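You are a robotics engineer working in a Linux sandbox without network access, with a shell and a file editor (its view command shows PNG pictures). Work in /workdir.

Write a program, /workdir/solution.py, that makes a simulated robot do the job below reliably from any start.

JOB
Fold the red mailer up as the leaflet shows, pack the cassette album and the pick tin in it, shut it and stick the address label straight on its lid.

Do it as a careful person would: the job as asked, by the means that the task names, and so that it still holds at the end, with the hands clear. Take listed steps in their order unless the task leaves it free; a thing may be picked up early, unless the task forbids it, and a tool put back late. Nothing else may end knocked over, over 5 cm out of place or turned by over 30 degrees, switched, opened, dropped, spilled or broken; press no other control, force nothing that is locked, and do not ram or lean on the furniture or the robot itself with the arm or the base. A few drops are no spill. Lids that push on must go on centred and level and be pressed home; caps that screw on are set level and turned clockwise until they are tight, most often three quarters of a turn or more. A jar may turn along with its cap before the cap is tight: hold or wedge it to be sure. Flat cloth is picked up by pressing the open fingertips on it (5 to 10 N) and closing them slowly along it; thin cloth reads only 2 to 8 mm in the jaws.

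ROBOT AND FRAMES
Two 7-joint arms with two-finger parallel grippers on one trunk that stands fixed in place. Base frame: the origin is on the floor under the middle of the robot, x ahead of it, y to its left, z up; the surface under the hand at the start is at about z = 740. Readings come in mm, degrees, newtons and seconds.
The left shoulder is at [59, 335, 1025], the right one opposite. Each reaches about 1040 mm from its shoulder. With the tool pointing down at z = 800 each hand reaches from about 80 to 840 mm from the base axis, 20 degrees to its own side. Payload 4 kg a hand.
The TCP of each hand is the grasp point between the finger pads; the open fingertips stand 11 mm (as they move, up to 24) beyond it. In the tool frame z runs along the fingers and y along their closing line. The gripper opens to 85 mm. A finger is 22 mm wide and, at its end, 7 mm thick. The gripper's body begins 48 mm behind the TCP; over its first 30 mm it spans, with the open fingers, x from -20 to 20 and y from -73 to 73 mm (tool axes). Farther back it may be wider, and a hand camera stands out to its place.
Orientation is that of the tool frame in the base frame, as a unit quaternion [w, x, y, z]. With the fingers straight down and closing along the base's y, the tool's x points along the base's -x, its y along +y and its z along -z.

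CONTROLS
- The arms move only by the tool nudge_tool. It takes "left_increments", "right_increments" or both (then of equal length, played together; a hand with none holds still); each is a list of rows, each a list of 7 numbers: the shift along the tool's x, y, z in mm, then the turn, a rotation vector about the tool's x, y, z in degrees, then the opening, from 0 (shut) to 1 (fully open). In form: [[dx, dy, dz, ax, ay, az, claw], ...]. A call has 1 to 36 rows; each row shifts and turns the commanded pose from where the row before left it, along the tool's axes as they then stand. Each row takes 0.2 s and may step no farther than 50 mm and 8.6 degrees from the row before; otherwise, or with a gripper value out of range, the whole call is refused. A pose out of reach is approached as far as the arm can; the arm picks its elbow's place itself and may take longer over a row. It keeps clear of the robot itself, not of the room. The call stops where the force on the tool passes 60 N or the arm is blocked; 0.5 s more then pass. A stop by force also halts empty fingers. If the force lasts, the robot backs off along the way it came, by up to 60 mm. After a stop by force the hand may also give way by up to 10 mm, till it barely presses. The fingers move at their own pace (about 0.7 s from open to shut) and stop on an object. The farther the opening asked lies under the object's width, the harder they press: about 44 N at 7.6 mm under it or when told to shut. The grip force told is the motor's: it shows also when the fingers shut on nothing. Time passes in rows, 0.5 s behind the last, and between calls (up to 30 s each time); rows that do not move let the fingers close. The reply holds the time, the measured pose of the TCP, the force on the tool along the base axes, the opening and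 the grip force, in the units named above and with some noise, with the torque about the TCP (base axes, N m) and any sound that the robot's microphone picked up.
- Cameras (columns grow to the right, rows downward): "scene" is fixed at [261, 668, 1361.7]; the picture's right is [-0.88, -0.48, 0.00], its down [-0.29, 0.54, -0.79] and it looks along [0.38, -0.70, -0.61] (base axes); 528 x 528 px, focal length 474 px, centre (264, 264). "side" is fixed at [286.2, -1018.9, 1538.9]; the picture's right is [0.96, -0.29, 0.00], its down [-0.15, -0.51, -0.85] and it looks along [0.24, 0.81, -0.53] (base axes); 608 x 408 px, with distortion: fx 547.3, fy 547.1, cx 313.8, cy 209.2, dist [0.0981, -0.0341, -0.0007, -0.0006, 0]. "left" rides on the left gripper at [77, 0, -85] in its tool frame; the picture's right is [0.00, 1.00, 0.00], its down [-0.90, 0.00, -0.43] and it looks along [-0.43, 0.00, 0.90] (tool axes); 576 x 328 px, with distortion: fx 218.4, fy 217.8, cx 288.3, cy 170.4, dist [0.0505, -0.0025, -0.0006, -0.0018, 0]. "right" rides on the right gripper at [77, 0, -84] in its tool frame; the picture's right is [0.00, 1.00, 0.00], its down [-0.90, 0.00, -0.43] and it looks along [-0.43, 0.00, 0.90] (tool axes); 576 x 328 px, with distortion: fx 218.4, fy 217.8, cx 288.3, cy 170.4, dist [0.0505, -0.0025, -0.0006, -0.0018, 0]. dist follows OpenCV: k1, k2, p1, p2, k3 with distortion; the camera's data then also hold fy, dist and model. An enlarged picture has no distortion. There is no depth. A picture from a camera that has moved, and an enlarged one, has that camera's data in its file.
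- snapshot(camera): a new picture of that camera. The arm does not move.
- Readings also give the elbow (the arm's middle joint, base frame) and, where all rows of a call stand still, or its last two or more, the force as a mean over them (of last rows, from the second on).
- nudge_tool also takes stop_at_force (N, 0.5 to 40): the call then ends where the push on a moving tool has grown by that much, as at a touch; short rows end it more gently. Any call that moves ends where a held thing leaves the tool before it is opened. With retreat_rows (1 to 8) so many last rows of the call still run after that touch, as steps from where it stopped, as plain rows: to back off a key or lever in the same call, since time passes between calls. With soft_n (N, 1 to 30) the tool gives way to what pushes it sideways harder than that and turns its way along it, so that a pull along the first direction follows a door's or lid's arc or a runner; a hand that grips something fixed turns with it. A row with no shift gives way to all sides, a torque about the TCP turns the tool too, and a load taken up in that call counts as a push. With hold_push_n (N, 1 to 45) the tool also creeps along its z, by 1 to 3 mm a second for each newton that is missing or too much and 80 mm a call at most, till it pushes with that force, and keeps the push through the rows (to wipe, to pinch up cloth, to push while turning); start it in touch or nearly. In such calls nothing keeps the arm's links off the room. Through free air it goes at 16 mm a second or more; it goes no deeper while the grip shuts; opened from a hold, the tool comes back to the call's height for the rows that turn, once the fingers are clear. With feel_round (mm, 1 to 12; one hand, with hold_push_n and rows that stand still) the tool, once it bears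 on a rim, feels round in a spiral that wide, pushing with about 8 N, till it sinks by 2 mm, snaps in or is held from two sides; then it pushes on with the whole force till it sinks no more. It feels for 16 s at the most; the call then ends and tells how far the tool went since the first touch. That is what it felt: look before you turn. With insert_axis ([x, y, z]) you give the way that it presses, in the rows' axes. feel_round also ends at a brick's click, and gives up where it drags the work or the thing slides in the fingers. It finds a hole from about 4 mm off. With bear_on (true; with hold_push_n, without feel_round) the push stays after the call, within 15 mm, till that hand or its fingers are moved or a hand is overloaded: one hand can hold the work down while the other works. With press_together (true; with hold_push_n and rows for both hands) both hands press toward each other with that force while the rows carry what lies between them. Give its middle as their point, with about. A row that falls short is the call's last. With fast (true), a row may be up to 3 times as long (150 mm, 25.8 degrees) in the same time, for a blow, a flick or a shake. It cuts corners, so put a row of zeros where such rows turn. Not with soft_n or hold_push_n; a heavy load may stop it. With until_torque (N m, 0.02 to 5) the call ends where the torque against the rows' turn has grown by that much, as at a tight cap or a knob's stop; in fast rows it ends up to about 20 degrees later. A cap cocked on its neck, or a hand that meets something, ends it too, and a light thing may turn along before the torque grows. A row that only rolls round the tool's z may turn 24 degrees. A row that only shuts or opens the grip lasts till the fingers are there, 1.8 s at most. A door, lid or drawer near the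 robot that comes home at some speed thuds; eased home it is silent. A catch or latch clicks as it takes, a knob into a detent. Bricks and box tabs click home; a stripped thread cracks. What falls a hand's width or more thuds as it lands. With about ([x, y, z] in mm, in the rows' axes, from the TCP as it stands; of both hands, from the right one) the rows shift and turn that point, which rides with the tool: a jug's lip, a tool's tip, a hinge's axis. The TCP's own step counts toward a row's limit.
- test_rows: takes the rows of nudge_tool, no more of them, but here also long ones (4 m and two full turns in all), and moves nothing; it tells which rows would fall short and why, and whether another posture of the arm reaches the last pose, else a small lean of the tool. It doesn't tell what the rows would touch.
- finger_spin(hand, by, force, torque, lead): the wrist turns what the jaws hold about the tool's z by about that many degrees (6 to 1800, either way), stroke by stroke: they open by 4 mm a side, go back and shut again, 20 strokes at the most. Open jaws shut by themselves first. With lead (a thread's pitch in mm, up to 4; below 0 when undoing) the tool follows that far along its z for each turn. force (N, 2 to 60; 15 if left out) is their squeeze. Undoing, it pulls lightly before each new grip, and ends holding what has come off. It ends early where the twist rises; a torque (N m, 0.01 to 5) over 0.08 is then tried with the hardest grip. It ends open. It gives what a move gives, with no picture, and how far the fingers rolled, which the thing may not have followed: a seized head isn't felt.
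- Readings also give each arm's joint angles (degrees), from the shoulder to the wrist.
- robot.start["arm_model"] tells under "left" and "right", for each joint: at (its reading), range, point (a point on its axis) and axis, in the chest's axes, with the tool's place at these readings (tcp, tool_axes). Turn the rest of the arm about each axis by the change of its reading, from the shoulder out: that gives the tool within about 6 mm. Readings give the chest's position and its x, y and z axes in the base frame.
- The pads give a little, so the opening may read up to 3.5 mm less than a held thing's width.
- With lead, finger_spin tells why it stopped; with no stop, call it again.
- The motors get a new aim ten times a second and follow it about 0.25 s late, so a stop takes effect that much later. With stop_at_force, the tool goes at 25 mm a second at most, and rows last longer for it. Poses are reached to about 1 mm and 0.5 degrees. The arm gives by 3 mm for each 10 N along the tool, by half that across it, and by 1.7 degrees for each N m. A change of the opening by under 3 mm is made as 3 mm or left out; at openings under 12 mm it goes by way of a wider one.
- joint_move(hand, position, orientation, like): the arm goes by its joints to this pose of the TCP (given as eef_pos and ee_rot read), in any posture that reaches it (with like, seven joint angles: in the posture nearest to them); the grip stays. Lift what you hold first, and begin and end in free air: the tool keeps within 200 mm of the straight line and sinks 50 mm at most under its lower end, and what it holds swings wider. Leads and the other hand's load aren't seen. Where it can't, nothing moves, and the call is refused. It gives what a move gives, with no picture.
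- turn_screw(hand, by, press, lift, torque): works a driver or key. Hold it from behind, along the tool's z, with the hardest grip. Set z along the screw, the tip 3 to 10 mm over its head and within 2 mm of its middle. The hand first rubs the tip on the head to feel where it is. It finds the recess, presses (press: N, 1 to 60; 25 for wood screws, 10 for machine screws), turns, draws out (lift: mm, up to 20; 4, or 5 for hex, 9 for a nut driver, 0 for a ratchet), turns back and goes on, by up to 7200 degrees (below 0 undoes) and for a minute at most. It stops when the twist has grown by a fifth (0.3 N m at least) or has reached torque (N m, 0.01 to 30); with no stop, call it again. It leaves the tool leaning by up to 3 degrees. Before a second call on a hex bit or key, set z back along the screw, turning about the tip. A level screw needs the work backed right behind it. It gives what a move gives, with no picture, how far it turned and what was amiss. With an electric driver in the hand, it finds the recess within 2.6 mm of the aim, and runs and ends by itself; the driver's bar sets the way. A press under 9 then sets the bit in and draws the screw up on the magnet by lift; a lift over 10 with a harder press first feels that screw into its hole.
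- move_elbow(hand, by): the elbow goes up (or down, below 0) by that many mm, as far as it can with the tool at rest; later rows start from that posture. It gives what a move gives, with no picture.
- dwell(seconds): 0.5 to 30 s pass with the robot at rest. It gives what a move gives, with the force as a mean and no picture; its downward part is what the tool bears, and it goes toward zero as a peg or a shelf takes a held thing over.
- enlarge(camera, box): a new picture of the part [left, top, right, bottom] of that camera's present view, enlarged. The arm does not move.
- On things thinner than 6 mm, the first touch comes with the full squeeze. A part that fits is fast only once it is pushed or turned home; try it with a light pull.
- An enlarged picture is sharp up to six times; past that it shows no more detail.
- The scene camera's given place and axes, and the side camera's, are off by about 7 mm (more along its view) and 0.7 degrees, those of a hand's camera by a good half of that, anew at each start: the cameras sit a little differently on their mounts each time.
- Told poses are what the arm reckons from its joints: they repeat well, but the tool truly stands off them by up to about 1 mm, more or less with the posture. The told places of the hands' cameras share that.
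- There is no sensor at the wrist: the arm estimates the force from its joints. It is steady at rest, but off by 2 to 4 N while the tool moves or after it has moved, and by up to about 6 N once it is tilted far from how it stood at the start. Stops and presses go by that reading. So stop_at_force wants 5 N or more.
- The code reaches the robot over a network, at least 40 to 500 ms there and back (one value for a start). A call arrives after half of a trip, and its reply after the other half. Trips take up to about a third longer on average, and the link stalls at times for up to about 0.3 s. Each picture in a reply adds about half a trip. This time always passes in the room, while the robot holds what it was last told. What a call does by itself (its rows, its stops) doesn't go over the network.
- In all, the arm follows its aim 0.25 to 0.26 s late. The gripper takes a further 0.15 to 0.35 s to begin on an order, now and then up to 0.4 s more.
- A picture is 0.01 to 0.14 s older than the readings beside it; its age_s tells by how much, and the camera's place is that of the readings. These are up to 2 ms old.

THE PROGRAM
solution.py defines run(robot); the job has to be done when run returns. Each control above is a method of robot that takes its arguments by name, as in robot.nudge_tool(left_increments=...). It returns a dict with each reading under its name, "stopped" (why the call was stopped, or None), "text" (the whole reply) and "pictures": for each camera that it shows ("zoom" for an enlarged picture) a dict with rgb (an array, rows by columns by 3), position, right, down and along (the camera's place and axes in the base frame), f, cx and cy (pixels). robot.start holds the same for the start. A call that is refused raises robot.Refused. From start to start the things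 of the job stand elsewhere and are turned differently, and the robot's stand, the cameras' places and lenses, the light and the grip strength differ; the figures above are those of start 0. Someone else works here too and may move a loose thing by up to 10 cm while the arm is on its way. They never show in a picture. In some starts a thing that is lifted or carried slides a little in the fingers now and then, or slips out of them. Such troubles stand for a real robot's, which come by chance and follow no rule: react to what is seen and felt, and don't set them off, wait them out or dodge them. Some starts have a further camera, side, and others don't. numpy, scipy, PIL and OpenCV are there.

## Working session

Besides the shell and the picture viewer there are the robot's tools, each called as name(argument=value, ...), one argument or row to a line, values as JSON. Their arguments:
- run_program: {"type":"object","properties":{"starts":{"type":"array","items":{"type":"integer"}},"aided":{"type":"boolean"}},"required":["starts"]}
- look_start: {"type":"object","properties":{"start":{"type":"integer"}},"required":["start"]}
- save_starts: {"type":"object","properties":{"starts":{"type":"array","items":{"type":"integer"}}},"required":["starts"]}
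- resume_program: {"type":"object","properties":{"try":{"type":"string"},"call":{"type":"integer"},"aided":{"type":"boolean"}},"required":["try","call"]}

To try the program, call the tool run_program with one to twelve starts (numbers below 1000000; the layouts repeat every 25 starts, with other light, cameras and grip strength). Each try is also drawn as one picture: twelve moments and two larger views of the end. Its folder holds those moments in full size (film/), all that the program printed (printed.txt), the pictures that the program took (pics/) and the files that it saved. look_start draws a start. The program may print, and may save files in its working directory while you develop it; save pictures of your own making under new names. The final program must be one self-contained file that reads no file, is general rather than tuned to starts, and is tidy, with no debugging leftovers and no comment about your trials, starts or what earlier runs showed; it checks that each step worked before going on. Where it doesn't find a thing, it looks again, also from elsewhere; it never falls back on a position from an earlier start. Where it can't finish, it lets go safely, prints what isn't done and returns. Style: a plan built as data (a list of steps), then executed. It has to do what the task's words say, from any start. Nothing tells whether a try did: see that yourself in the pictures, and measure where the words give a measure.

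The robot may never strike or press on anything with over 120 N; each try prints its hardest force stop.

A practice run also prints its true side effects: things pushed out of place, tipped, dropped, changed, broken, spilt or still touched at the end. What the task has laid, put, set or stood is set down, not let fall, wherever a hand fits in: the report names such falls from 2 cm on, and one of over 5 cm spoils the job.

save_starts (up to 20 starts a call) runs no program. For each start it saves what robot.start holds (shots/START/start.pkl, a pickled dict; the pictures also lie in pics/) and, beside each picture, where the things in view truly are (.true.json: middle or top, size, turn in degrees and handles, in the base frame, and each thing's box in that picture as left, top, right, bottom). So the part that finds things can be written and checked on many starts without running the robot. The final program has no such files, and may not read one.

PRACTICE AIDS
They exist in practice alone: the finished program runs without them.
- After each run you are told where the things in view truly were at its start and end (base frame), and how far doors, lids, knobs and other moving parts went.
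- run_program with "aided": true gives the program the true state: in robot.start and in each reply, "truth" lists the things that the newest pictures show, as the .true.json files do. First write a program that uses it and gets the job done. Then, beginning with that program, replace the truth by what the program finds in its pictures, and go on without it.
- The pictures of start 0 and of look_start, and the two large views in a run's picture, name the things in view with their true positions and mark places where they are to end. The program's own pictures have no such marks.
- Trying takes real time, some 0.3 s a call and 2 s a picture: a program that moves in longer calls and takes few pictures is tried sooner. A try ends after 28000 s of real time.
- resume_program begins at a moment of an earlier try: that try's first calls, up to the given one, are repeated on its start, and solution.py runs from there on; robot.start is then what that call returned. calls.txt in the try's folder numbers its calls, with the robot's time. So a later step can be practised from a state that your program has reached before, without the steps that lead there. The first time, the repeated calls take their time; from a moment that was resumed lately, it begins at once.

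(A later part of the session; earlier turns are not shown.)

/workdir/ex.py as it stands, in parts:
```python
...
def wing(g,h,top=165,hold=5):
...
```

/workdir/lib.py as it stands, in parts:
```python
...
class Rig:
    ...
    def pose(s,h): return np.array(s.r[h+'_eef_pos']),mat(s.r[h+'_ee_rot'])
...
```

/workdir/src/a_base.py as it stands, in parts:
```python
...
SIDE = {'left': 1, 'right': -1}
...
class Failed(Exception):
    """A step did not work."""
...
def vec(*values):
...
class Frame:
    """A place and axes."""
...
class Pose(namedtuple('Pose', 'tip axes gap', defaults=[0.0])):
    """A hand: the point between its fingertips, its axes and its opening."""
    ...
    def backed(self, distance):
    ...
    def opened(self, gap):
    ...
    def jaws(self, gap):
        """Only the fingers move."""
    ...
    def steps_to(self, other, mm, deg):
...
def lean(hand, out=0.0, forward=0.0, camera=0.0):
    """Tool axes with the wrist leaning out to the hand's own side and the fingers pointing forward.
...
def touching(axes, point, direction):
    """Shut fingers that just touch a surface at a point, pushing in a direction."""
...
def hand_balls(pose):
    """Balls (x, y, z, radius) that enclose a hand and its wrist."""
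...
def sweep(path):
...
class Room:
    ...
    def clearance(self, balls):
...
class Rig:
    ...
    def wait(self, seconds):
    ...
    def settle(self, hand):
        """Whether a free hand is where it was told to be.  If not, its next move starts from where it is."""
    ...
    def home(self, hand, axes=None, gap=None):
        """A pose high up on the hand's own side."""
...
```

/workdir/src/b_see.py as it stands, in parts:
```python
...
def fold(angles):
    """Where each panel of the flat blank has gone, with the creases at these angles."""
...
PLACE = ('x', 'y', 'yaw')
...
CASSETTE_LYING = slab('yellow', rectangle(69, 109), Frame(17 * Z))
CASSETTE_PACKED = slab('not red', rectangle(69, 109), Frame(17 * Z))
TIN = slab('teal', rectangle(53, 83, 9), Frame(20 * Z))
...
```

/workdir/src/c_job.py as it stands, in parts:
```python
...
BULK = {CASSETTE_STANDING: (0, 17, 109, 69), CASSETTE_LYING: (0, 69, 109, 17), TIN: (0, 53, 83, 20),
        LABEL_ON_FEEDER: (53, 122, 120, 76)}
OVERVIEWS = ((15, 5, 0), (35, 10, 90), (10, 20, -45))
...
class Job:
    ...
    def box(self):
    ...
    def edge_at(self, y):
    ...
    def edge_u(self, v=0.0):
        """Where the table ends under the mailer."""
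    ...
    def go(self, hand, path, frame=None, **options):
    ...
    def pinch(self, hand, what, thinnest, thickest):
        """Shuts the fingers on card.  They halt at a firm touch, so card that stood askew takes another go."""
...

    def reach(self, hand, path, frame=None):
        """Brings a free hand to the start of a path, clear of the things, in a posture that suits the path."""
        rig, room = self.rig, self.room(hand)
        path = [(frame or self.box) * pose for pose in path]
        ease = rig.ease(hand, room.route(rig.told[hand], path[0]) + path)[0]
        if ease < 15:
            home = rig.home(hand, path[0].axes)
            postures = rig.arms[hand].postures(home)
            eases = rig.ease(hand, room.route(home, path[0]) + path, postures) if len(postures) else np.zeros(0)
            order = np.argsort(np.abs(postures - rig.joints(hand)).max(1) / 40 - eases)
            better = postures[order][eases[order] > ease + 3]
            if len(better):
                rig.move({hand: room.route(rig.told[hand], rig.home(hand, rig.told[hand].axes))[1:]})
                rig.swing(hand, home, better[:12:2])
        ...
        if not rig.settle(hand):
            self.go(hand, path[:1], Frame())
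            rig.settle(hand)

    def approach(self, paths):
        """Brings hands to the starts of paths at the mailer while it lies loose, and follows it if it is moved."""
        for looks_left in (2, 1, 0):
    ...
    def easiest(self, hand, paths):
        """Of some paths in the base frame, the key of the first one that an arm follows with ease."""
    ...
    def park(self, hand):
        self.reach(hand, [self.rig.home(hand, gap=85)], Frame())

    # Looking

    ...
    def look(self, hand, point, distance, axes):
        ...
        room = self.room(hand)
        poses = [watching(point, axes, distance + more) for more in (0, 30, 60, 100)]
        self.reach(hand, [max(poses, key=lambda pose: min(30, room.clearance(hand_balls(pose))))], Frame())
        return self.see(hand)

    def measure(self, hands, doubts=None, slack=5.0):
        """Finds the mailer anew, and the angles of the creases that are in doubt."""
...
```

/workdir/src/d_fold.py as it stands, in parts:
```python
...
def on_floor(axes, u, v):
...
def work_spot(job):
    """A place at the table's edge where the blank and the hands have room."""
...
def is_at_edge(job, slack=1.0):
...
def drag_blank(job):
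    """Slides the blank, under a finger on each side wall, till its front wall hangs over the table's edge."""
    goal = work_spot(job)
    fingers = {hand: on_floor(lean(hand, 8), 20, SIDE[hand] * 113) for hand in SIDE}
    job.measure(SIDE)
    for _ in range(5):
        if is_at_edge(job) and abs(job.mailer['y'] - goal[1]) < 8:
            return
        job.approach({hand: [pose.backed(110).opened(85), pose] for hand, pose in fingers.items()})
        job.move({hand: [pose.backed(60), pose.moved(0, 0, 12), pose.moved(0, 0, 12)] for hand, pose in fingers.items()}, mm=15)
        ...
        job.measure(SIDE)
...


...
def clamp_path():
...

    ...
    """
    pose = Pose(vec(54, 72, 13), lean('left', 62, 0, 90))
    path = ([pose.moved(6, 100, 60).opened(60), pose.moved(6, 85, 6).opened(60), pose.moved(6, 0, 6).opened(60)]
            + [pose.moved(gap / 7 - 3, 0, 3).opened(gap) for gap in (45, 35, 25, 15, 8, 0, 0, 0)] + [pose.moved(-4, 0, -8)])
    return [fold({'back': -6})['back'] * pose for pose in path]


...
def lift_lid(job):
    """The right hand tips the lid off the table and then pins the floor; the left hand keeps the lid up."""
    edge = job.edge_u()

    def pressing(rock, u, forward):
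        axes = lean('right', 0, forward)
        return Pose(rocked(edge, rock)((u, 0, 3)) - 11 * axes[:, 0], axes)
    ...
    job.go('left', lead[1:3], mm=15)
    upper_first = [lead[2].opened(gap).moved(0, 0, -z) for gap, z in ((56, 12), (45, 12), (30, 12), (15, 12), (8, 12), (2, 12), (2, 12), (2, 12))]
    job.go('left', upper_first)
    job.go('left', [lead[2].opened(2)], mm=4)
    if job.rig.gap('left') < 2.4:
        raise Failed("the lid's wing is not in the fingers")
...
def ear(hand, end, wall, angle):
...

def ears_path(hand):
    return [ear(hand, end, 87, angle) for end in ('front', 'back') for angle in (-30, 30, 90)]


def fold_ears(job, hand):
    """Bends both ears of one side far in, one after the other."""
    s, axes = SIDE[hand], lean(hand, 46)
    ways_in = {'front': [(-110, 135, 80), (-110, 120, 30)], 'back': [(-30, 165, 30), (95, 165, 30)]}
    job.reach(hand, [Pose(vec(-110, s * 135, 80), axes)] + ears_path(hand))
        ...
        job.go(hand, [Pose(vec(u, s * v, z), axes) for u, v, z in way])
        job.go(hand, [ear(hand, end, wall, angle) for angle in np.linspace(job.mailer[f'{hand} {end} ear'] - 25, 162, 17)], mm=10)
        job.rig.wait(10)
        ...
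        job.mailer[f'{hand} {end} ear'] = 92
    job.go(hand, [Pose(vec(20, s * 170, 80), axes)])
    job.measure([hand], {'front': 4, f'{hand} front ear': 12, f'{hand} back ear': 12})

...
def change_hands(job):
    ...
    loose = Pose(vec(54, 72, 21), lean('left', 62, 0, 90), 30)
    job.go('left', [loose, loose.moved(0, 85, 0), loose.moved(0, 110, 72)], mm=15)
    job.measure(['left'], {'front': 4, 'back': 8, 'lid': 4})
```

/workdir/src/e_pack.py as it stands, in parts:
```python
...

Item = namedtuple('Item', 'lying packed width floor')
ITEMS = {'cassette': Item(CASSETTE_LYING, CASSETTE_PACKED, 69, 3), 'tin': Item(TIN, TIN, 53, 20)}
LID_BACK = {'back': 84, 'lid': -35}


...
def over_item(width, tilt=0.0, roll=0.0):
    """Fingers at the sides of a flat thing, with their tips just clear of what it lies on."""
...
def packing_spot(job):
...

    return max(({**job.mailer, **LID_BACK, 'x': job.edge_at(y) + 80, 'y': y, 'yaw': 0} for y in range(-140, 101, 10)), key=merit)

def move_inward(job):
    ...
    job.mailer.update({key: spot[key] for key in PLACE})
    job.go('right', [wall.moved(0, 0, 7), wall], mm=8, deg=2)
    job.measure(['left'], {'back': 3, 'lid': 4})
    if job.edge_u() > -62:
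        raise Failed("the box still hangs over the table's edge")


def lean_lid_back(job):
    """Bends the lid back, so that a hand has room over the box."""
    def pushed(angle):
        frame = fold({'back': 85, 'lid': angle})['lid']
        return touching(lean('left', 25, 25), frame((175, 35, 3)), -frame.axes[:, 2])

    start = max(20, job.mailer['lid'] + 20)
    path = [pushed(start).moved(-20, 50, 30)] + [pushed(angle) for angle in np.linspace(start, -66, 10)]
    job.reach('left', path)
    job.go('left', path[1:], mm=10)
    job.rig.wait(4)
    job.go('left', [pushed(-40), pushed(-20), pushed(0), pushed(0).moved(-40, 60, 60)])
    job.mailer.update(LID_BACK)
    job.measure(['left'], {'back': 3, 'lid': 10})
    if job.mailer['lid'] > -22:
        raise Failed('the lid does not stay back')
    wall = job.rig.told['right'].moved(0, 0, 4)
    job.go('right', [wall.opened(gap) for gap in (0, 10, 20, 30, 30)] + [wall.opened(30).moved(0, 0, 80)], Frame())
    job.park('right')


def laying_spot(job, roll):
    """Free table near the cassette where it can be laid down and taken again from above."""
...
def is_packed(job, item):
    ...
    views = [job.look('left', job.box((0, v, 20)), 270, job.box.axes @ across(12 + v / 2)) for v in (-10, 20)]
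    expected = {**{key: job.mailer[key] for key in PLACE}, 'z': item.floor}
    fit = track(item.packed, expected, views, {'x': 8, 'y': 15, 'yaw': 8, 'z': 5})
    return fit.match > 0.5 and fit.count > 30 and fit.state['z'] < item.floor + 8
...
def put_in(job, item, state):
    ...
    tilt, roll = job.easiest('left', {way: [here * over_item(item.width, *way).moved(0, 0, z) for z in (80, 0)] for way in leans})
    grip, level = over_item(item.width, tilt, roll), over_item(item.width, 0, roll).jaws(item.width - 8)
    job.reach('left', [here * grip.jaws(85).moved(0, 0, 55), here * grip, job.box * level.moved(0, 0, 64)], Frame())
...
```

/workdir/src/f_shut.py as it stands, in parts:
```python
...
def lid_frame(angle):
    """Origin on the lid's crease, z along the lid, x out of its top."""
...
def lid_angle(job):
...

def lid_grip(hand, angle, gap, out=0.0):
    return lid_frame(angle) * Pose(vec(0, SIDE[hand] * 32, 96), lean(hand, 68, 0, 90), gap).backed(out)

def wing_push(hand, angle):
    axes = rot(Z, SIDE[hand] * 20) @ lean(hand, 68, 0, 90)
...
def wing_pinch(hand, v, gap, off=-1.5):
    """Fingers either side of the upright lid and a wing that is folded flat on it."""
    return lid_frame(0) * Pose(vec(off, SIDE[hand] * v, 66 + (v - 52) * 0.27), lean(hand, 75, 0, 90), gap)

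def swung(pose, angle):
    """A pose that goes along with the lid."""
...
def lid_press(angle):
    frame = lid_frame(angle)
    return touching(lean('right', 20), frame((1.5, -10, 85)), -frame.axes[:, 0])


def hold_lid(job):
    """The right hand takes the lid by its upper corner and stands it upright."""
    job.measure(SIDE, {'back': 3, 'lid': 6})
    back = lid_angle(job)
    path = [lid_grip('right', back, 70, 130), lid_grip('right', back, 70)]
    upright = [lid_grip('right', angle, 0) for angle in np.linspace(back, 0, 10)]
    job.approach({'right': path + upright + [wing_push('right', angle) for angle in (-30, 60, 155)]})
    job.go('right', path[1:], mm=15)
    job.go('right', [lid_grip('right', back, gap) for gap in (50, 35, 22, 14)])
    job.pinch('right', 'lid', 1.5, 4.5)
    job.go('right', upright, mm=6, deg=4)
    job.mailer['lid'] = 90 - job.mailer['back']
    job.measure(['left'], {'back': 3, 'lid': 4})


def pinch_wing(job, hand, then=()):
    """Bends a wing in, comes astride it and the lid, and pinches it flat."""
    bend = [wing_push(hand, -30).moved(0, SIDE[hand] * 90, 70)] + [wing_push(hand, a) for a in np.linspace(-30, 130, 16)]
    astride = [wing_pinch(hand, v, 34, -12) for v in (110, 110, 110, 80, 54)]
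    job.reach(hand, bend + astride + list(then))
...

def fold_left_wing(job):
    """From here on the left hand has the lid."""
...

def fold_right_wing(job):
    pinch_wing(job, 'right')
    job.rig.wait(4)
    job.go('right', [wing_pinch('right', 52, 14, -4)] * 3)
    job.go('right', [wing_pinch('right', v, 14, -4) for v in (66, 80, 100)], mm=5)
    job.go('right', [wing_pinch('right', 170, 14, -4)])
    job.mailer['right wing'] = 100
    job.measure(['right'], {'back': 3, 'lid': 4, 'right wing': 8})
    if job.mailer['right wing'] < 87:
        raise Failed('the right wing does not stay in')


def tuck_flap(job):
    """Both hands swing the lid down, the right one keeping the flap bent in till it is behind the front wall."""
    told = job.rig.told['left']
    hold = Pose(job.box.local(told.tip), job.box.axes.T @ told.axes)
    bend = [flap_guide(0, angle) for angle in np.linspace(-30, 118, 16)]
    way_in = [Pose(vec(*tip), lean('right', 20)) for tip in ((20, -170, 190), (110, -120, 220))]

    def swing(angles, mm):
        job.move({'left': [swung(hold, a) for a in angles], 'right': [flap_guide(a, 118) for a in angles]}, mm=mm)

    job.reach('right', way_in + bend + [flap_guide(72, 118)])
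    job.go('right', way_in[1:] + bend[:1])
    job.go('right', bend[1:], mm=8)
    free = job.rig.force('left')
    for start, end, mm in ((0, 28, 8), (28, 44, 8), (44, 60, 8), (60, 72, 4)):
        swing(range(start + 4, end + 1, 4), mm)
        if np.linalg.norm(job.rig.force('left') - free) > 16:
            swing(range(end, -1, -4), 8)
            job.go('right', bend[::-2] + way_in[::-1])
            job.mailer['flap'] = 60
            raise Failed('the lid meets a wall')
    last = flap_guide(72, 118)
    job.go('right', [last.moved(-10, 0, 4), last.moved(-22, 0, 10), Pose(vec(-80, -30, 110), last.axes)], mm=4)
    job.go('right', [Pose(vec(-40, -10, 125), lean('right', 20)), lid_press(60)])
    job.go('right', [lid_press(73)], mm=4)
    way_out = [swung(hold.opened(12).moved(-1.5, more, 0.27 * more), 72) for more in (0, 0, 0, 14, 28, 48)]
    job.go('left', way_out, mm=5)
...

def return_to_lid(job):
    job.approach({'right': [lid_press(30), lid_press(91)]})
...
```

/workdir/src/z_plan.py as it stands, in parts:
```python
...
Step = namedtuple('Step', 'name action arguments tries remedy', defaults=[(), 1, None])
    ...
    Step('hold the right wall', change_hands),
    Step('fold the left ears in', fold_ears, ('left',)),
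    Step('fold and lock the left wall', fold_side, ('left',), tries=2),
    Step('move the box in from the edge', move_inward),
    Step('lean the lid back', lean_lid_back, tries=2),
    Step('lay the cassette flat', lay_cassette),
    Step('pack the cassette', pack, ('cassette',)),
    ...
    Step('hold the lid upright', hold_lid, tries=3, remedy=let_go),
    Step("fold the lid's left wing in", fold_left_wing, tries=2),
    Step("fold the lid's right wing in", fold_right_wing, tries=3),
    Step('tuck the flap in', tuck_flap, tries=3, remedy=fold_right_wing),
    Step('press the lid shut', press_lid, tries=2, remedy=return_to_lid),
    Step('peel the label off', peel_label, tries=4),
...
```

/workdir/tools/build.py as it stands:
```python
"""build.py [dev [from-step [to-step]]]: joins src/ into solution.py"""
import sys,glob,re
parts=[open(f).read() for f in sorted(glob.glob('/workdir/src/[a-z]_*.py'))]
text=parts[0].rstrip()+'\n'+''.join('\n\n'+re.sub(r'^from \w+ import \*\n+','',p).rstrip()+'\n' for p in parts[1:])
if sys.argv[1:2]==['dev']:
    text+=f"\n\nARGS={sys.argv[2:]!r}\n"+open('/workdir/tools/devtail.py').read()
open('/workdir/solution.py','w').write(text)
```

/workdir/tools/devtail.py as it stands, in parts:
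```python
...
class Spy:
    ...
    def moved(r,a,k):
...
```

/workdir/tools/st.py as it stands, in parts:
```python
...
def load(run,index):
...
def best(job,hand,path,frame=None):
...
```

```bash
cd /workdir && python3 - <<'E'
import sys; sys.path.insert(0,'tools'); from ed import *
p='src/d_fold.py'
sub(p,'''    upper_first = [lead[2].opened(gap).moved(0, 0, -z) for gap, z in ((56, 12), (45, 12), (30, 12), (15, 12), (8, 12), (2, 12), (2, 12), (2, 12))]
    job.go('left', upper_first)
    job.go('left', [lead[2].opened(2)], mm=4)
''','''    job.go('left', [lead[2].opened(gap).moved(0, 0, -12) for gap in (56, 45, 30, 15, 8, 2, 2, 2)])
    job.go('left', [lead[2].opened(2)], mm=4)
''')
sub(p,'''    """The right hand tips the lid off the table and then pins the floor; the left hand keeps the lid up."""
''','''    """The right hand tips the lid off the table and then pins the floor; the left hand keeps the lid up.

    The left hand shuts low, so that it presses the blank on the table's edge and does not lift it off.
    """
''')
sub(p,'''    path = ([pose.moved(6, 100, 60).opened(60), pose.moved(6, 85, 6).opened(60), pose.moved(6, 0, 6).opened(60)]
            + [pose.moved(gap / 7 - 3, 0, 3).opened(gap) for gap in (45, 35, 25, 15, 8, 0, 0, 0)] + [pose.moved(-4, 0, -8)])
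''','''    path = ([pose.moved(*shift).opened(60) for shift in ((28, 95, 55), (10, 53, 20), (6, 0, 6))]
            + [pose.moved(gap / 7 - 3, 0, 3).opened(gap) for gap in (45, 35, 25, 15, 8, 0, 0, 0)] + [pose.moved(-4, 0, -8)])
''')
sub(p,'''    job.go('left', [loose, loose.moved(0, 85, 0), loose.moved(0, 110, 72)], mm=15)
''','''    job.go('left', [loose, loose.backed(80), loose.backed(100).moved(0, 0, 40)], mm=15)
''')
sub(p,'''def ears_path(hand):
    return [ear(hand, end, 87, angle) for end in ('front', 'back') for angle in (-30, 30, 90)]
''','''def way_to_ear(hand, end):
    tips = {'front': [(-110, 135, 80), (-110, 120, 30)], 'back': [(-25, 136, 52), (92, 136, 52)]}[end]
    return [Pose(vec(u, SIDE[hand] * v, z), lean(hand, 46)) for u, v, z in tips]


def ears_path(hand):
    return sum((way_to_ear(hand, end) + [ear(hand, end, 87, angle) for angle in (-30, 30, 90)] for end in ('front', 'back')), [])
''')
cut(p,'''    s, axes = SIDE[hand], lean(hand, 46)
''','''        job.go(hand, [ear(hand, end, wall, angle) for angle in np.linspace(job''','''    job.reach(hand, ears_path(hand))
    for end in ('front', 'back'):
        wall = np.clip(job.mailer[end] - 3 * (end == 'front'), 75, 90)
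        job.go(hand, way_to_ear(hand, end))
''')
sub(p,'''    job.go(hand, [Pose(vec(20, s * 170, 80), axes)])
''','''    job.go(hand, [job.rig.told[hand].backed(90)], Frame())
''')
sub(p,'''    goal = work_spot(job)
    fingers = {hand: on_floor(lean(hand, 8), 20, SIDE[hand] * 113) for hand in SIDE}
    job.measure(SIDE)
    for _ in range(5):
        if is_at_edge(job) and abs(job.mailer['y'] - goal[1]) < 8:
            return
''','''    goal = work_spot(job)
    job.measure(SIDE)
    for _ in range(5):
        if is_at_edge(job) and abs(job.mailer['y'] - goal[1]) < 8:
            return
        fingers = {hand: on_floor(lean(hand, 8), np.clip(job.edge_u(s * 113) + 30, 20, 42), s * 113) for hand, s in SIDE.items()}
''')
p='src/c_job.py'
sub(p,'(53, 122, 120, 76)','(42, 144, 120, 76)')
sub(p,'''    def reach(self, hand, path, frame=None):
''','''    def reach(self, hand, path, frame=None, exactly=True):
''')
sub(p,'''            self.go(hand, path[:1], Frame())
            rig.settle(hand)
''','''            self.go(hand, path[:1], Frame())
            rig.settle(hand)
        if exactly and path[0].steps_to(rig.told[hand], 6, 4) > 1:
            raise Failed(f'a place is out of reach of the {hand} hand')
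''')
sub(p,"room.clearance(hand_balls(pose))))], Frame())","room.clearance(hand_balls(pose))))], Frame(), exactly=False)")
sub(p,"[self.rig.home(hand, gap=85)], Frame())\n\n    # Looking","[self.rig.home(hand, gap=85)], Frame(), exactly=False)\n\n    # Looking")

p='src/e_pack.py'
sub(p,'''    if job.edge_u() > -62:
        raise Failed("the box still hangs over the table's edge")
''','''    if job.edge_u() > -58:
        raise Failed("the box still hangs over the table's edge")
    job.go('right', [wall.opened(gap).moved(0, 0, 4) for gap in (0, 10, 20, 30, 30)] + [wall.opened(30).moved(0, 0, 84)], held_in)
    job.park('right')
''')
sub(p,'''    job.go('right', [wall.moved(0, 0, 7), wall], mm=8, deg=2)
''','''    job.go('right', [wall.moved(0, 0, 7), wall], mm=8, deg=2)
    held_in = job.box
''')
sub(p,"job.edge_at(y) + 80","job.edge_at(y) + 76")
cut(p,'def lean_lid_back','def laying_spot','')
sub(p,"LID_BACK = {'back': 84, 'lid': -35}\n","")
sub(p,"{**job.mailer, **LID_BACK, 'x'","{**job.mailer, 'x'")
sub(p,'''Item = namedtuple('Item', 'lying packed width floor')
ITEMS = {'cassette': Item(CASSETTE_LYING, CASSETTE_PACKED, 69, 3), 'tin': Item(TIN, TIN, 53, 20)}''','''Item = namedtuple('Item', 'lying packed width v floor')
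ITEMS = {'cassette': Item(CASSETTE_LYING, CASSETTE_PACKED, 69, 0, 3), 'tin': Item(TIN, TIN, 53, -10, 20)}''')
sub(p,'''    expected = {**{key: job.mailer[key] for key in PLACE}, 'z': item.floor}
''','''    expected = {**job.mailer, **dict(zip('xy', job.box(item.v * Y))), 'z': item.floor}
''')
sub(p,"over_item(item.width, 0, roll).jaws(item.width - 8)","over_item(item.width, 0, roll).jaws(item.width - 8).moved(0, item.v, 0)")
open('src/d_fold.py','a').write('''

def lean_lid_back(job):
    """Bends the lid back, out of the way of the left wall and of a hand over the box."""
    def pushed(angle):
        frame = fold({'back': 85, 'lid': angle})['lid']
        return touching(lean('left', 25, 25), frame((175, 35, 3)), -frame.axes[:, 2])

    start = max(20, job.mailer['lid'] + 20)
    path = [pushed(start).moved(-20, 50, 30)] + [pushed(angle) for angle in np.linspace(start, -66, 10)]
    job.reach('left', path)
    job.go('left', path[1:], mm=10)
    job.rig.wait(4)
    job.go('left', [pushed(-40), pushed(-20), pushed(0), pushed(0).moved(-40, 60, 60)])
    job.mailer.update({'back': 84, 'lid': -35})
    job.measure(['left'], {'back': 4, 'lid': 10})
    if job.mailer['lid'] > -22:
        raise Failed('the lid does not stay back')
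''')

p='src/f_shut.py'
cut(p,'def lid_grip','def wing_push','''def lid_grip(angle, gap, out):
    """The left hand's fingers either side of the lid, near its upper corner."""
    return lid_frame(angle) * Pose(vec(0, 32, 113 - out / 4), lean('left', out, 0, 90), gap)


''')
cut(p,'def hold_lid','def pinch_wing','''def hold_lid(job):
    """The left hand takes the lid and stands it upright."""
    job.measure(SIDE, {'back': 3, 'lid': 6})
    back = lid_angle(job)

    def path(out):
        return [lid_grip(back, 70, out).backed(130)] + [lid_grip(angle, 70, out) for angle in np.linspace(back, 0, 10)]

    out = job.easiest('left', {out: [job.box * pose for pose in path(out)] for out in (84, 92, 100)})
    job.approach({'left': path(out)})
    job.go('left', [lid_grip(back, 70, out)], mm=15)
    job.go('left', [lid_grip(back, gap, out) for gap in (50, 35, 22, 14)])
    job.pinch('left', 'lid', 1.5, 4.5)
    job.go('left', [pose.opened(0) for pose in path(out)[1:]], mm=6, deg=4)
    job.mailer['lid'] = 90 - job.mailer['back']
    job.measure(['right'], {'back': 3, 'lid': 4})


''')
cut(p,'def fold_left_wing','def tuck_flap','''def fold_right_wing(job):
    """The right hand takes the lid over with the wing."""
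    pinch_wing(job, 'right')
    grip = job.rig.told['left']
    job.go('left', [grip.opened(gap) for gap in (10, 20, 30)] + [grip.opened(30).backed(130)], Frame(), mm=15)


def fold_left_wing(job):
    """From here on the left hand has the lid."""
    pinch_wing(job, 'left', [swung(wing_pinch('left', v, 0), 72) for v in (52, 100)])


def pinch_right_wing_again(job):
    pinch_wing(job, 'right')
    job.rig.wait(10)


def release_right_wing(job):
    job.go('right', [wing_pinch('right', 52, 14, -4)] * 3)
    job.go('right', [wing_pinch('right', v, 14, -4) for v in (66, 80, 100)], mm=5)
    job.go('right', [wing_pinch('right', 170, 14, -4)])
    job.mailer['right wing'] = 100
    job.measure(['right'], {'back': 3, 'lid': 4, 'right wing': 8})
    if job.mailer['right wing'] < 87:
        raise Failed('the right wing does not stay in')


def refold_right_wing(job):
    pinch_right_wing_again(job)
    release_right_wing(job)


''')
cut(p,"    way_out = [swung(hold.opened(12)","def return_to_lid",'''    way_out = [swung(hold.opened(12).moved(-1.5, more, 0.27 * more), 72) for more in (0, 0, 0, 50, 100)]
    job.go('left', way_out, mm=5)
    job.go('left', [swung(wing_pinch('left', 220, 12), 60)])
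    job.go('right', [lid_press(angle) for angle in (80, 88)], mm=3)


''')
sub(p,"frame((1.5, -10, 85))","frame((1.5, 5, 85))")
sub(p,"Pose(vec(-40, -10, 125)","Pose(vec(-40, 0, 125)")
sub(p,"66 + (v - 52) * 0.27","71 + (v - 52) * 0.27")
p='src/z_plan.py'
sub(p,"    Step('lean the lid back', lean_lid_back, tries=2),\n","")
sub(p,"    Step('fold the left ears in'","    Step('lean the lid back', lean_lid_back, tries=2),\n    Step('fold the left ears in'")
cut(p,'''    Step("fold the lid's left wing in"''',"    Step('press the lid shut'",'''    Step("fold the lid's right wing in", fold_right_wing, tries=2),
    Step("fold the lid's left wing in", fold_left_wing, tries=2),
    Step('let go of the right wing', release_right_wing, tries=3, remedy=pinch_right_wing_again),
    Step('tuck the flap in', tuck_flap, tries=3, remedy=refold_right_wing),
''')
E
cat > /tmp/t1.py <<'E'
import sys;sys.path.insert(0,'/workdir/tools')
from st import *
for run in ('080.3','080.5','080.6','080.23','080.4','080.9'):
    j=load(run,17);a=lid_angle(j);print(run,{k:round(j.mailer[k]) for k in PLACE},'lid',round(a))
    row=[]
    for out in (76,84,92,100):
        path=[lid_grip(a,70,out).backed(130)]+[lid_grip(t,70,out) for t in np.linspace(a,0,5)]
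        row.append((out,float(best(j,'left',path)[0]),round(float((sweep([j.box*p for p in path])@[0,0,1,-1]).min()-740))))
    print('  ',row)
E
python3 /tmp/t1.py; python3 tools/offline.py
```

```text
080.3 {'x': 613, 'y': -10, 'yaw': 0} lid -41
   [(76, -99.0, 83), (84, 12.3, 72), (92, 26.1, 57), (100, 27.3, 11)]
080.5 {'x': 612, 'y': -41, 'yaw': 0} lid -40
   [(76, -99.0, 84), (84, 23.3, 73), (92, 30.0, 58), (100, 29.6, 11)]
080.6 {'x': 614, 'y': -79, 'yaw': 0} lid -38
   [(76, -99.0, 88), (84, 23.1, 76), (92, 30.0, 60), (100, 29.5, 11)]
080.23 {'x': 615, 'y': -11, 'yaw': 0} lid -40
   [(76, -99.0, 85), (84, 14.7, 74), (92, 26.5, 59), (100, 27.4, 11)]
080.4 {'x': 560, 'y': -10, 'yaw': 0} lid -40
   [(76, 26.1, 84), (84, 30.0, 73), (92, 30.0, 58), (100, 30.0, 11)]
080.9 {'x': 563, 'y': -10, 'yaw': 0} lid -40
   [(76, 26.1, 85), (84, 30.0, 73), (92, 30.0, 58), (100, 30.0, 11)]
0 [491.  20.] fork 26 clamp 1 ears [5, 3] side [33, 42] blank 36 drag 48 34 1.3
1 [491.   0.] fork 44 clamp 18 ears [46, 20] side [69, 32] blank 87 drag 18 20 1.2
2 [491. -10.] fork 41 clamp 29 ears [58, 92] side [43, 847] blank 63 drag 46 34 1.5
3 [541.  20.] fork 46 clamp 37 ears [68, 30] side [92, 63] blank 93 drag 2 14 1.8
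4 [491. -30.] fork 48 clamp 30 ears [61, 77] side [93, 853] blank 96 drag 18 21 1.8
5 [ 541. -130.] fork 39 clamp 13 ears [31, 51] side [36, 914] blank 62 drag 2 12 1.7
6 [541. -30.] fork 31 clamp 36 ears [72, 93] side [864, 880] blank 41 drag 23 29 2.4
7 [491.   0.] fork 51 clamp 34 ears [72, 67] side [76, 844] blank 45 drag 40 44 1.7
8 [491.   0.] fork 60 clamp 76 ears [106, 72] side [844, 844] blank 71 drag 62 59 1.8
9 [491. -30.] fork 43 clamp 33 ears [68, 65] side [51, 853] blank 45 drag 31 39 1.7
10 [491.   0.] fork 92 clamp 101 ears [856, 856] side [844, 844] blank 119 drag 78 78 1.4
11 [491.   0.] fork 57 clamp 76 ears [107, 36] side [844, 134] blank 76 drag 57 60 1.8
12 [491. -30.] fork 41 clamp 34 ears [74, 53] side [45, 853] blank 87 drag 57 41 1.2
13 [491.   0.] fork 49 clamp 57 ears [96, 47] side [123, 844] blank 72 drag 10 20 1.7
14 [491. -60.] fork 40 clamp 34 ears [66, 107] side [36, 863] blank 72 drag 2 9 1.9
15 [541.   0.] fork 63 clamp 76 ears [94, 63] side [872, 872] blank 90 drag 63 65 1.7
16 [541.  30.] fork 42 clamp 23 ears [54, 21] side [49, 114] blank 79 drag 46 46 1.9
17 [491.   0.] fork 82 clamp 87 ears [119, 81] side [844, 844] blank 139 drag 67 73 2.3
18 [491. -10.] fork 39 clamp 13 ears [27, 15] side [31, 27] blank 67 drag 42 46 1.6
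19 [491.   0.] fork 73 clamp 79 ears [109, 109] side [844, 844] blank 118 drag 50 51 1.7
20 [491.   0.] fork 60 clamp 63 ears [104, 53] side [104, 104] blank 91 drag 5 12 1.5
21 [541.   0.] fork 52 clamp 70 ears [101, 64] side [872, 872] blank 116 drag 14 19 1.9
22 [491.   0.] fork 49 clamp 64 ears [98, 66] side [844, 844] blank 40 drag 3 8 2.1
23 [541.   0.] fork 40 clamp 17 ears [41, 17] side [50, 17] blank 82 drag 50 52 1.6
24 [491.   0.] fork 47 clamp 49 ears [88, 95] side [110, 844] blank 116 drag 38 45 2.0
```

```bash
cd /workdir && python3 - <<'E'
import sys; sys.path.insert(0,'tools'); from ed import *
sub('src/f_shut.py',"(84, 92, 100)","(80, 86, 92)")
E
python3 -m pyflakes src/*.py 2>/dev/null | grep -v "may be undefined\|unable to detect" ; python3 tools/build.py dev letgo=1; python3 -c "import ast;ast.parse(open('solution.py').read())"
```

```text
(no output)
```

run_program(
  starts=[0,1,3,5,6,23,11,12,13,14,16,20],
  aided=true,
)

```text
start 0: the program ran to its end; ended at 1103 s after 442 calls; force stops 0; side effects: none; picture: runs/082_start0/film.png
truly, at the start (base frame, mm): red mailer middle [629.0, 0.0, 741.0], turned -79.0 degrees; cassette album middle [771.0, 270.0, 774.0], turned -113.0 degrees; red mailer inside top [633.0, 0.0, 743.0], turned -79.0 degrees; pick tin middle [542.0, 293.0, 750.0], turned -105.0 degrees; address label middle [583.0, -301.0, 816.0], turned -116.0 degrees; red mailer right front ear middle [573.0, -122.0, 741.0], turned to -0.0 degrees (shut 90.0, open 0.0); red mailer right wall top middle [656.0, -141.0, 741.0], turned to 0.0 degrees (shut 90.0, open 0.0); red mailer right outer wall middle [650.0, -112.0, 741.0], turned to -0.0 degrees (shut 90.0, open 0.0); red mailer right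 inner wall middle [661.0, -168.0, 741.0], turned to 0.0 degrees (shut 90.0, open 0.0); red mailer front wall middle [551.0, -15.0, 741.0], turned to 0.0 degrees (shut 90.0, open 0.0); label feeder middle [631.0, -324.0, 777.0], turned -116.0 degrees; red mailer right back ear middle [726.0, -92.0, 741.0], turned to 0.0 degrees (shut 90.0, open 0.0); red mailer left front ear middle [531.0, 91.0, 741.0], turned to -0.0 degrees (shut 90.0, open 0.0); red mailer back wall middle [707.0, 15.0, 741.0], turned to -0.0 degrees (shut 90.0, open 0.0); red mailer left inner wall middle [596.0, 168.0, 741.0], turned to 0.0 degrees (shut 90.0, open 0.0); red mailer left wall top middle [601.0, 140.0, 741.0], turned to 0.0 degrees (shut 90.0, open 0.0)
truly, at the end (base frame, mm): red mailer middle [551.0, -15.0, 741.0], turned -90.0 degrees; cassette album middle [539.0, -17.0, 751.0], turned -89.0 degrees; red mailer inside top [555.0, -15.0, 743.0], turned -90.0 degrees; pick tin middle [545.0, -26.0, 770.0], turned -90.0 degrees; address label middle [558.0, -19.0, 792.0], turned -90.0 degrees; label feeder middle [631.0, -324.0, 777.0], turned -116.0 degrees; red mailer right wall top middle [551.0, -101.0, 793.0], turned to 88.5 degrees (shut 90.0, open 0.0); red mailer right front ear middle [519.0, -100.0, 767.0], turned to 89.4 degrees (shut 90.0, open 0.0); red mailer right outer wall middle [551.0, -104.0, 767.0], turned to 89.4 degrees (shut 90.0, open 0.0); red mailer left wall top middle [552.0, 70.0, 793.0], turned to 88.7 degrees (shut 90.0, open 0.0); red mailer right inner wall middle [551.0, -97.0, 768.0], turned to 90.7 degrees (shut 90.0, open 0.0); red mailer right lid wing middle [557.0, -88.0, 772.0], turned to 103.3 degrees (shut 90.0, open 0.0); red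 mailer left front ear middle [519.0, 70.0, 767.0], turned to 89.4 degrees (shut 90.0, open 0.0); red mailer right back ear middle [584.0, -100.0, 768.0], turned to 89.4 degrees (shut 90.0, open 0.0); red mailer left outer wall middle [552.0, 73.0, 767.0], turned to 89.4 degrees (shut 90.0, open 0.0); red mailer left inner wall middle [552.0, 66.0, 768.0], turned to 90.5 degrees (shut 90.0, open 0.0)
truly, parts that move: red mailer right front ear turns from 90 (shut) to 0 (open) degrees: -0 at the start, -26.8 to 156 on the way, 89.4 at the end; red mailer right wall top turns from 90 (shut) to 0 (open) degrees: 0 at the start, 0 to 93.2 on the way, 88.5 at the end; red mailer right outer wall turns from 90 (shut) to 0 (open) degrees: -0 at the start, -0 to 90.5 on the way, 89.4 at the end; red mailer right inner wall turns from 90 (shut) to 0 (open) degrees: 0 at the start, 0 to 109.4 on the way, 90.7 at the end; red mailer front wall turns from 90 (shut) to 0 (open) degrees: 0 at the start, 0 to 145.7 on the way, 86.1 at the end; red mailer right back ear turns from 90 (shut) to 0 (open) degrees: 0 at the start, 0 to 163.8 on the way, 89.4 at the end; red mailer left front ear turns from 90 (shut) to 0 (open) degrees: -0 at the start, -26.8 to 160.3 on the way, 89.4 at the end; red mailer back wall turns from 90 (shut) to 0 (open) degrees: -0 at the start, -1.2 to 113.2 on the way, 84.6 at the end
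all done 1103s real 1688s

start 1: the program ran to its end; ended at 1187 s after 470 calls; force stops 0; side effects: none; picture: runs/082_start1/film.png
truly, at the start (base frame, mm): red mailer middle [635.0, 69.0, 741.0], turned -92.0 degrees; cassette album middle [701.0, 368.0, 774.0], turned -107.0 degrees; red mailer inside top [639.0, 69.0, 743.0], turned -92.0 degrees; pick tin middle [584.0, 322.0, 750.0], turned -82.0 degrees; address label middle [583.0, -342.0, 816.0], turned -68.0 degrees; red mailer left front ear middle [561.0, 180.0, 741.0], turned to -0.0 degrees (shut 90.0, open 0.0); red mailer right front ear middle [552.0, -36.0, 741.0], turned to -0.0 degrees (shut 90.0, open 0.0); red mailer left inner wall middle [641.0, 240.0, 741.0], turned to 0.0 degrees (shut 90.0, open 0.0); red mailer left wall top middle [640.0, 212.0, 741.0], turned to 0.0 degrees (shut 90.0, open 0.0); red mailer left outer wall middle [639.0, 183.0, 741.0], turned to -0.0 degrees (shut 90.0, open 0.0); red mailer right inner wall middle [628.0, -102.0, 741.0], turned to 0.0 degrees (shut 90.0, open 0.0); red mailer right wall top middle [629.0, -74.0, 741.0], turned to 0.0 degrees (shut 90.0, open 0.0); red mailer right outer wall middle [630.0, -45.0, 741.0], turned to -0.0 degrees (shut 90.0, open 0.0); red mailer front wall middle [556.0, 72.0, 741.0], turned to 0.0 degrees (shut 90.0, open 0.0); label feeder middle [632.0, -323.0, 777.0], turned -68.0 degrees; red mailer left back ear middle [717.0, 174.0, 741.0], turned to 0.0 degrees (shut 90.0, open 0.0)
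truly, at the end (base frame, mm): red mailer middle [560.0, -14.0, 741.0], turned -87.0 degrees; cassette album middle [549.0, -16.0, 751.0], turned -87.0 degrees; red mailer inside top [564.0, -14.0, 743.0], turned -87.0 degrees; pick tin middle [554.0, -26.0, 770.0], turned -87.0 degrees; address label middle [565.0, -15.0, 792.0], turned -88.0 degrees; label feeder middle [632.0, -323.0, 777.0], turned -68.0 degrees; red mailer right wall top middle [564.0, -100.0, 793.0], turned to 89.1 degrees (shut 90.0, open 0.0); red mailer right front ear middle [532.0, -101.0, 767.0], turned to 89.4 degrees (shut 90.0, open 0.0); red mailer left wall top middle [556.0, 71.0, 793.0], turned to 90.0 degrees (shut 90.0, open 0.0); red mailer right outer wall middle [564.0, -103.0, 767.0], turned to 89.4 degrees (shut 90.0, open 0.0); red mailer right inner wall middle [564.0, -96.0, 768.0], turned to 90.1 degrees (shut 90.0, open 0.0); red mailer right lid wing middle [570.0, -87.0, 772.0], turned to 103.3 degrees (shut 90.0, open 0.0); red mailer left front ear middle [524.0, 69.0, 767.0], turned to 89.4 degrees (shut 90.0, open 0.0); red mailer left outer wall middle [556.0, 74.0, 767.0], turned to 89.4 degrees (shut 90.0, open 0.0); red mailer right back ear middle [597.0, -98.0, 768.0], turned to 89.4 degrees (shut 90.0, open 0.0); red mailer left inner wall middle [556.0, 67.0, 768.0], turned to 89.2 degrees (shut 90.0, open 0.0)
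truly, parts that move: red mailer left front ear turns from 90 (shut) to 0 (open) degrees: -0 at the start, -29.1 to 161.4 on the way, 89.4 at the end; red mailer right front ear turns from 90 (shut) to 0 (open) degrees: -0 at the start, -29.1 to 158.1 on the way, 89.4 at the end; red mailer left inner wall turns from 90 (shut) to 0 (open) degrees: 0 at the start, 0 to 109.2 on the way, 89.2 at the end; red mailer left wall top turns from 90 (shut) to 0 (open) degrees: 0 at the start, 0 to 92.8 on the way, 90 at the end; red mailer left outer wall turns from 90 (shut) to 0 (open) degrees: -0 at the start, -0 to 90.5 on the way, 89.4 at the end; red mailer right inner wall turns from 90 (shut) to 0 (open) degrees: 0 at the start, 0 to 108.4 on the way, 90.1 at the end; red mailer right wall top turns from 90 (shut) to 0 (open) degrees: 0 at the start, 0 to 94.6 on the way, 89.1 at the end; red mailer right outer wall turns from 90 (shut) to 0 (open) degrees: -0 at the start, -0 to 90.5 on the way, 89.4 at the end
all done 1187s real 1736s

start 3: the program ran to its end; ended at 1110 s after 452 calls; force stops 0; side effects: none; picture: runs/082_start3/film.png
truly, at the start (base frame, mm): red mailer middle [609.0, 116.0, 741.0], turned -94.0 degrees; cassette album middle [772.0, 279.0, 774.0], turned -93.0 degrees; red mailer inside top [613.0, 116.0, 743.0], turned -94.0 degrees; pick tin middle [660.0, 362.0, 750.0], turned -70.0 degrees; address label middle [655.0, -332.0, 816.0], turned -78.0 degrees; red mailer left front ear middle [539.0, 230.0, 742.0], turned to -0.0 degrees (shut 90.0, open 0.0); red mailer left wall top middle [619.0, 259.0, 742.0], turned to 0.0 degrees (shut 90.0, open 0.0); red mailer left inner wall middle [621.0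, 287.0, 742.0], turned to 0.0 degrees (shut 90.0, open 0.0); red mailer left outer wall middle [617.0, 230.0, 742.0], turned to 0.0 degrees (shut 90.0, open 0.0); red mailer front wall middle [530.0, 122.0, 741.0], turned to -0.0 degrees (shut 90.0, open 0.0); red mailer right front ear middle [524.0, 13.0, 741.0], turned to 0.0 degrees (shut 90.0, open 0.0); red mailer left back ear middle [695.0, 219.0, 741.0], turned to 0.0 degrees (shut 90.0, open 0.0); red mailer right inner wall middle [598.0, -55.0, 742.0], turned to 0.0 degrees (shut 90.0, open 0.0); red mailer right wall top middle [600.0, -26.0, 742.0], turned to 0.0 degrees (shut 90.0, open 0.0); red mailer right outer wall middle [602.0, 2.0, 741.0], turned to 0.0 degrees (shut 90.0, open 0.0); red mailer back wall middle [689.0, 111.0, 741.0], turned to -0.0 degrees (shut 90.0, open 0.0)
truly, at the end (base frame, mm): red mailer middle [602.0, 23.0, 741.0], turned -88.0 degrees; cassette album middle [596.0, 20.0, 751.0], turned -88.0 degrees; red mailer inside top [606.0, 23.0, 743.0], turned -88.0 degrees; pick tin middle [600.0, 10.0, 770.0], turned -88.0 degrees; address label middle [607.0, 20.0, 792.0], turned -88.0 degrees; red mailer left wall top middle [600.0, 108.0, 793.0], turned to 89.3 degrees (shut 90.0, open 0.0); red mailer left front ear middle [568.0, 107.0, 767.0], turned to 89.4 degrees (shut 90.0, open 0.0); red mailer left outer wall middle [600.0, 111.0, 767.0], turned to 89.4 degrees (shut 90.0, open 0.0); red mailer left inner wall middle [600.0, 104.0, 768.0], turned to 89.9 degrees (shut 90.0, open 0.0); label feeder middle [707.0, -321.0, 777.0], turned -78.0 degrees; red mailer left lid wing middle [607.0, 96.0, 772.0], turned to 103.3 degrees (shut 90.0, open 0.0); red mailer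 right wall top middle [605.0, -63.0, 793.0], turned to 88.6 degrees (shut 90.0, open 0.0); red mailer left back ear middle [633.0, 109.0, 768.0], turned to 89.4 degrees (shut 90.0, open 0.0); red mailer right front ear middle [573.0, -63.0, 767.0], turned to 89.4 degrees (shut 90.0, open 0.0); red mailer right outer wall middle [605.0, -66.0, 767.0], turned to 89.4 degrees (shut 90.0, open 0.0); red mailer right inner wall middle [605.0, -59.0, 768.0], turned to 90.6 degrees (shut 90.0, open 0.0)
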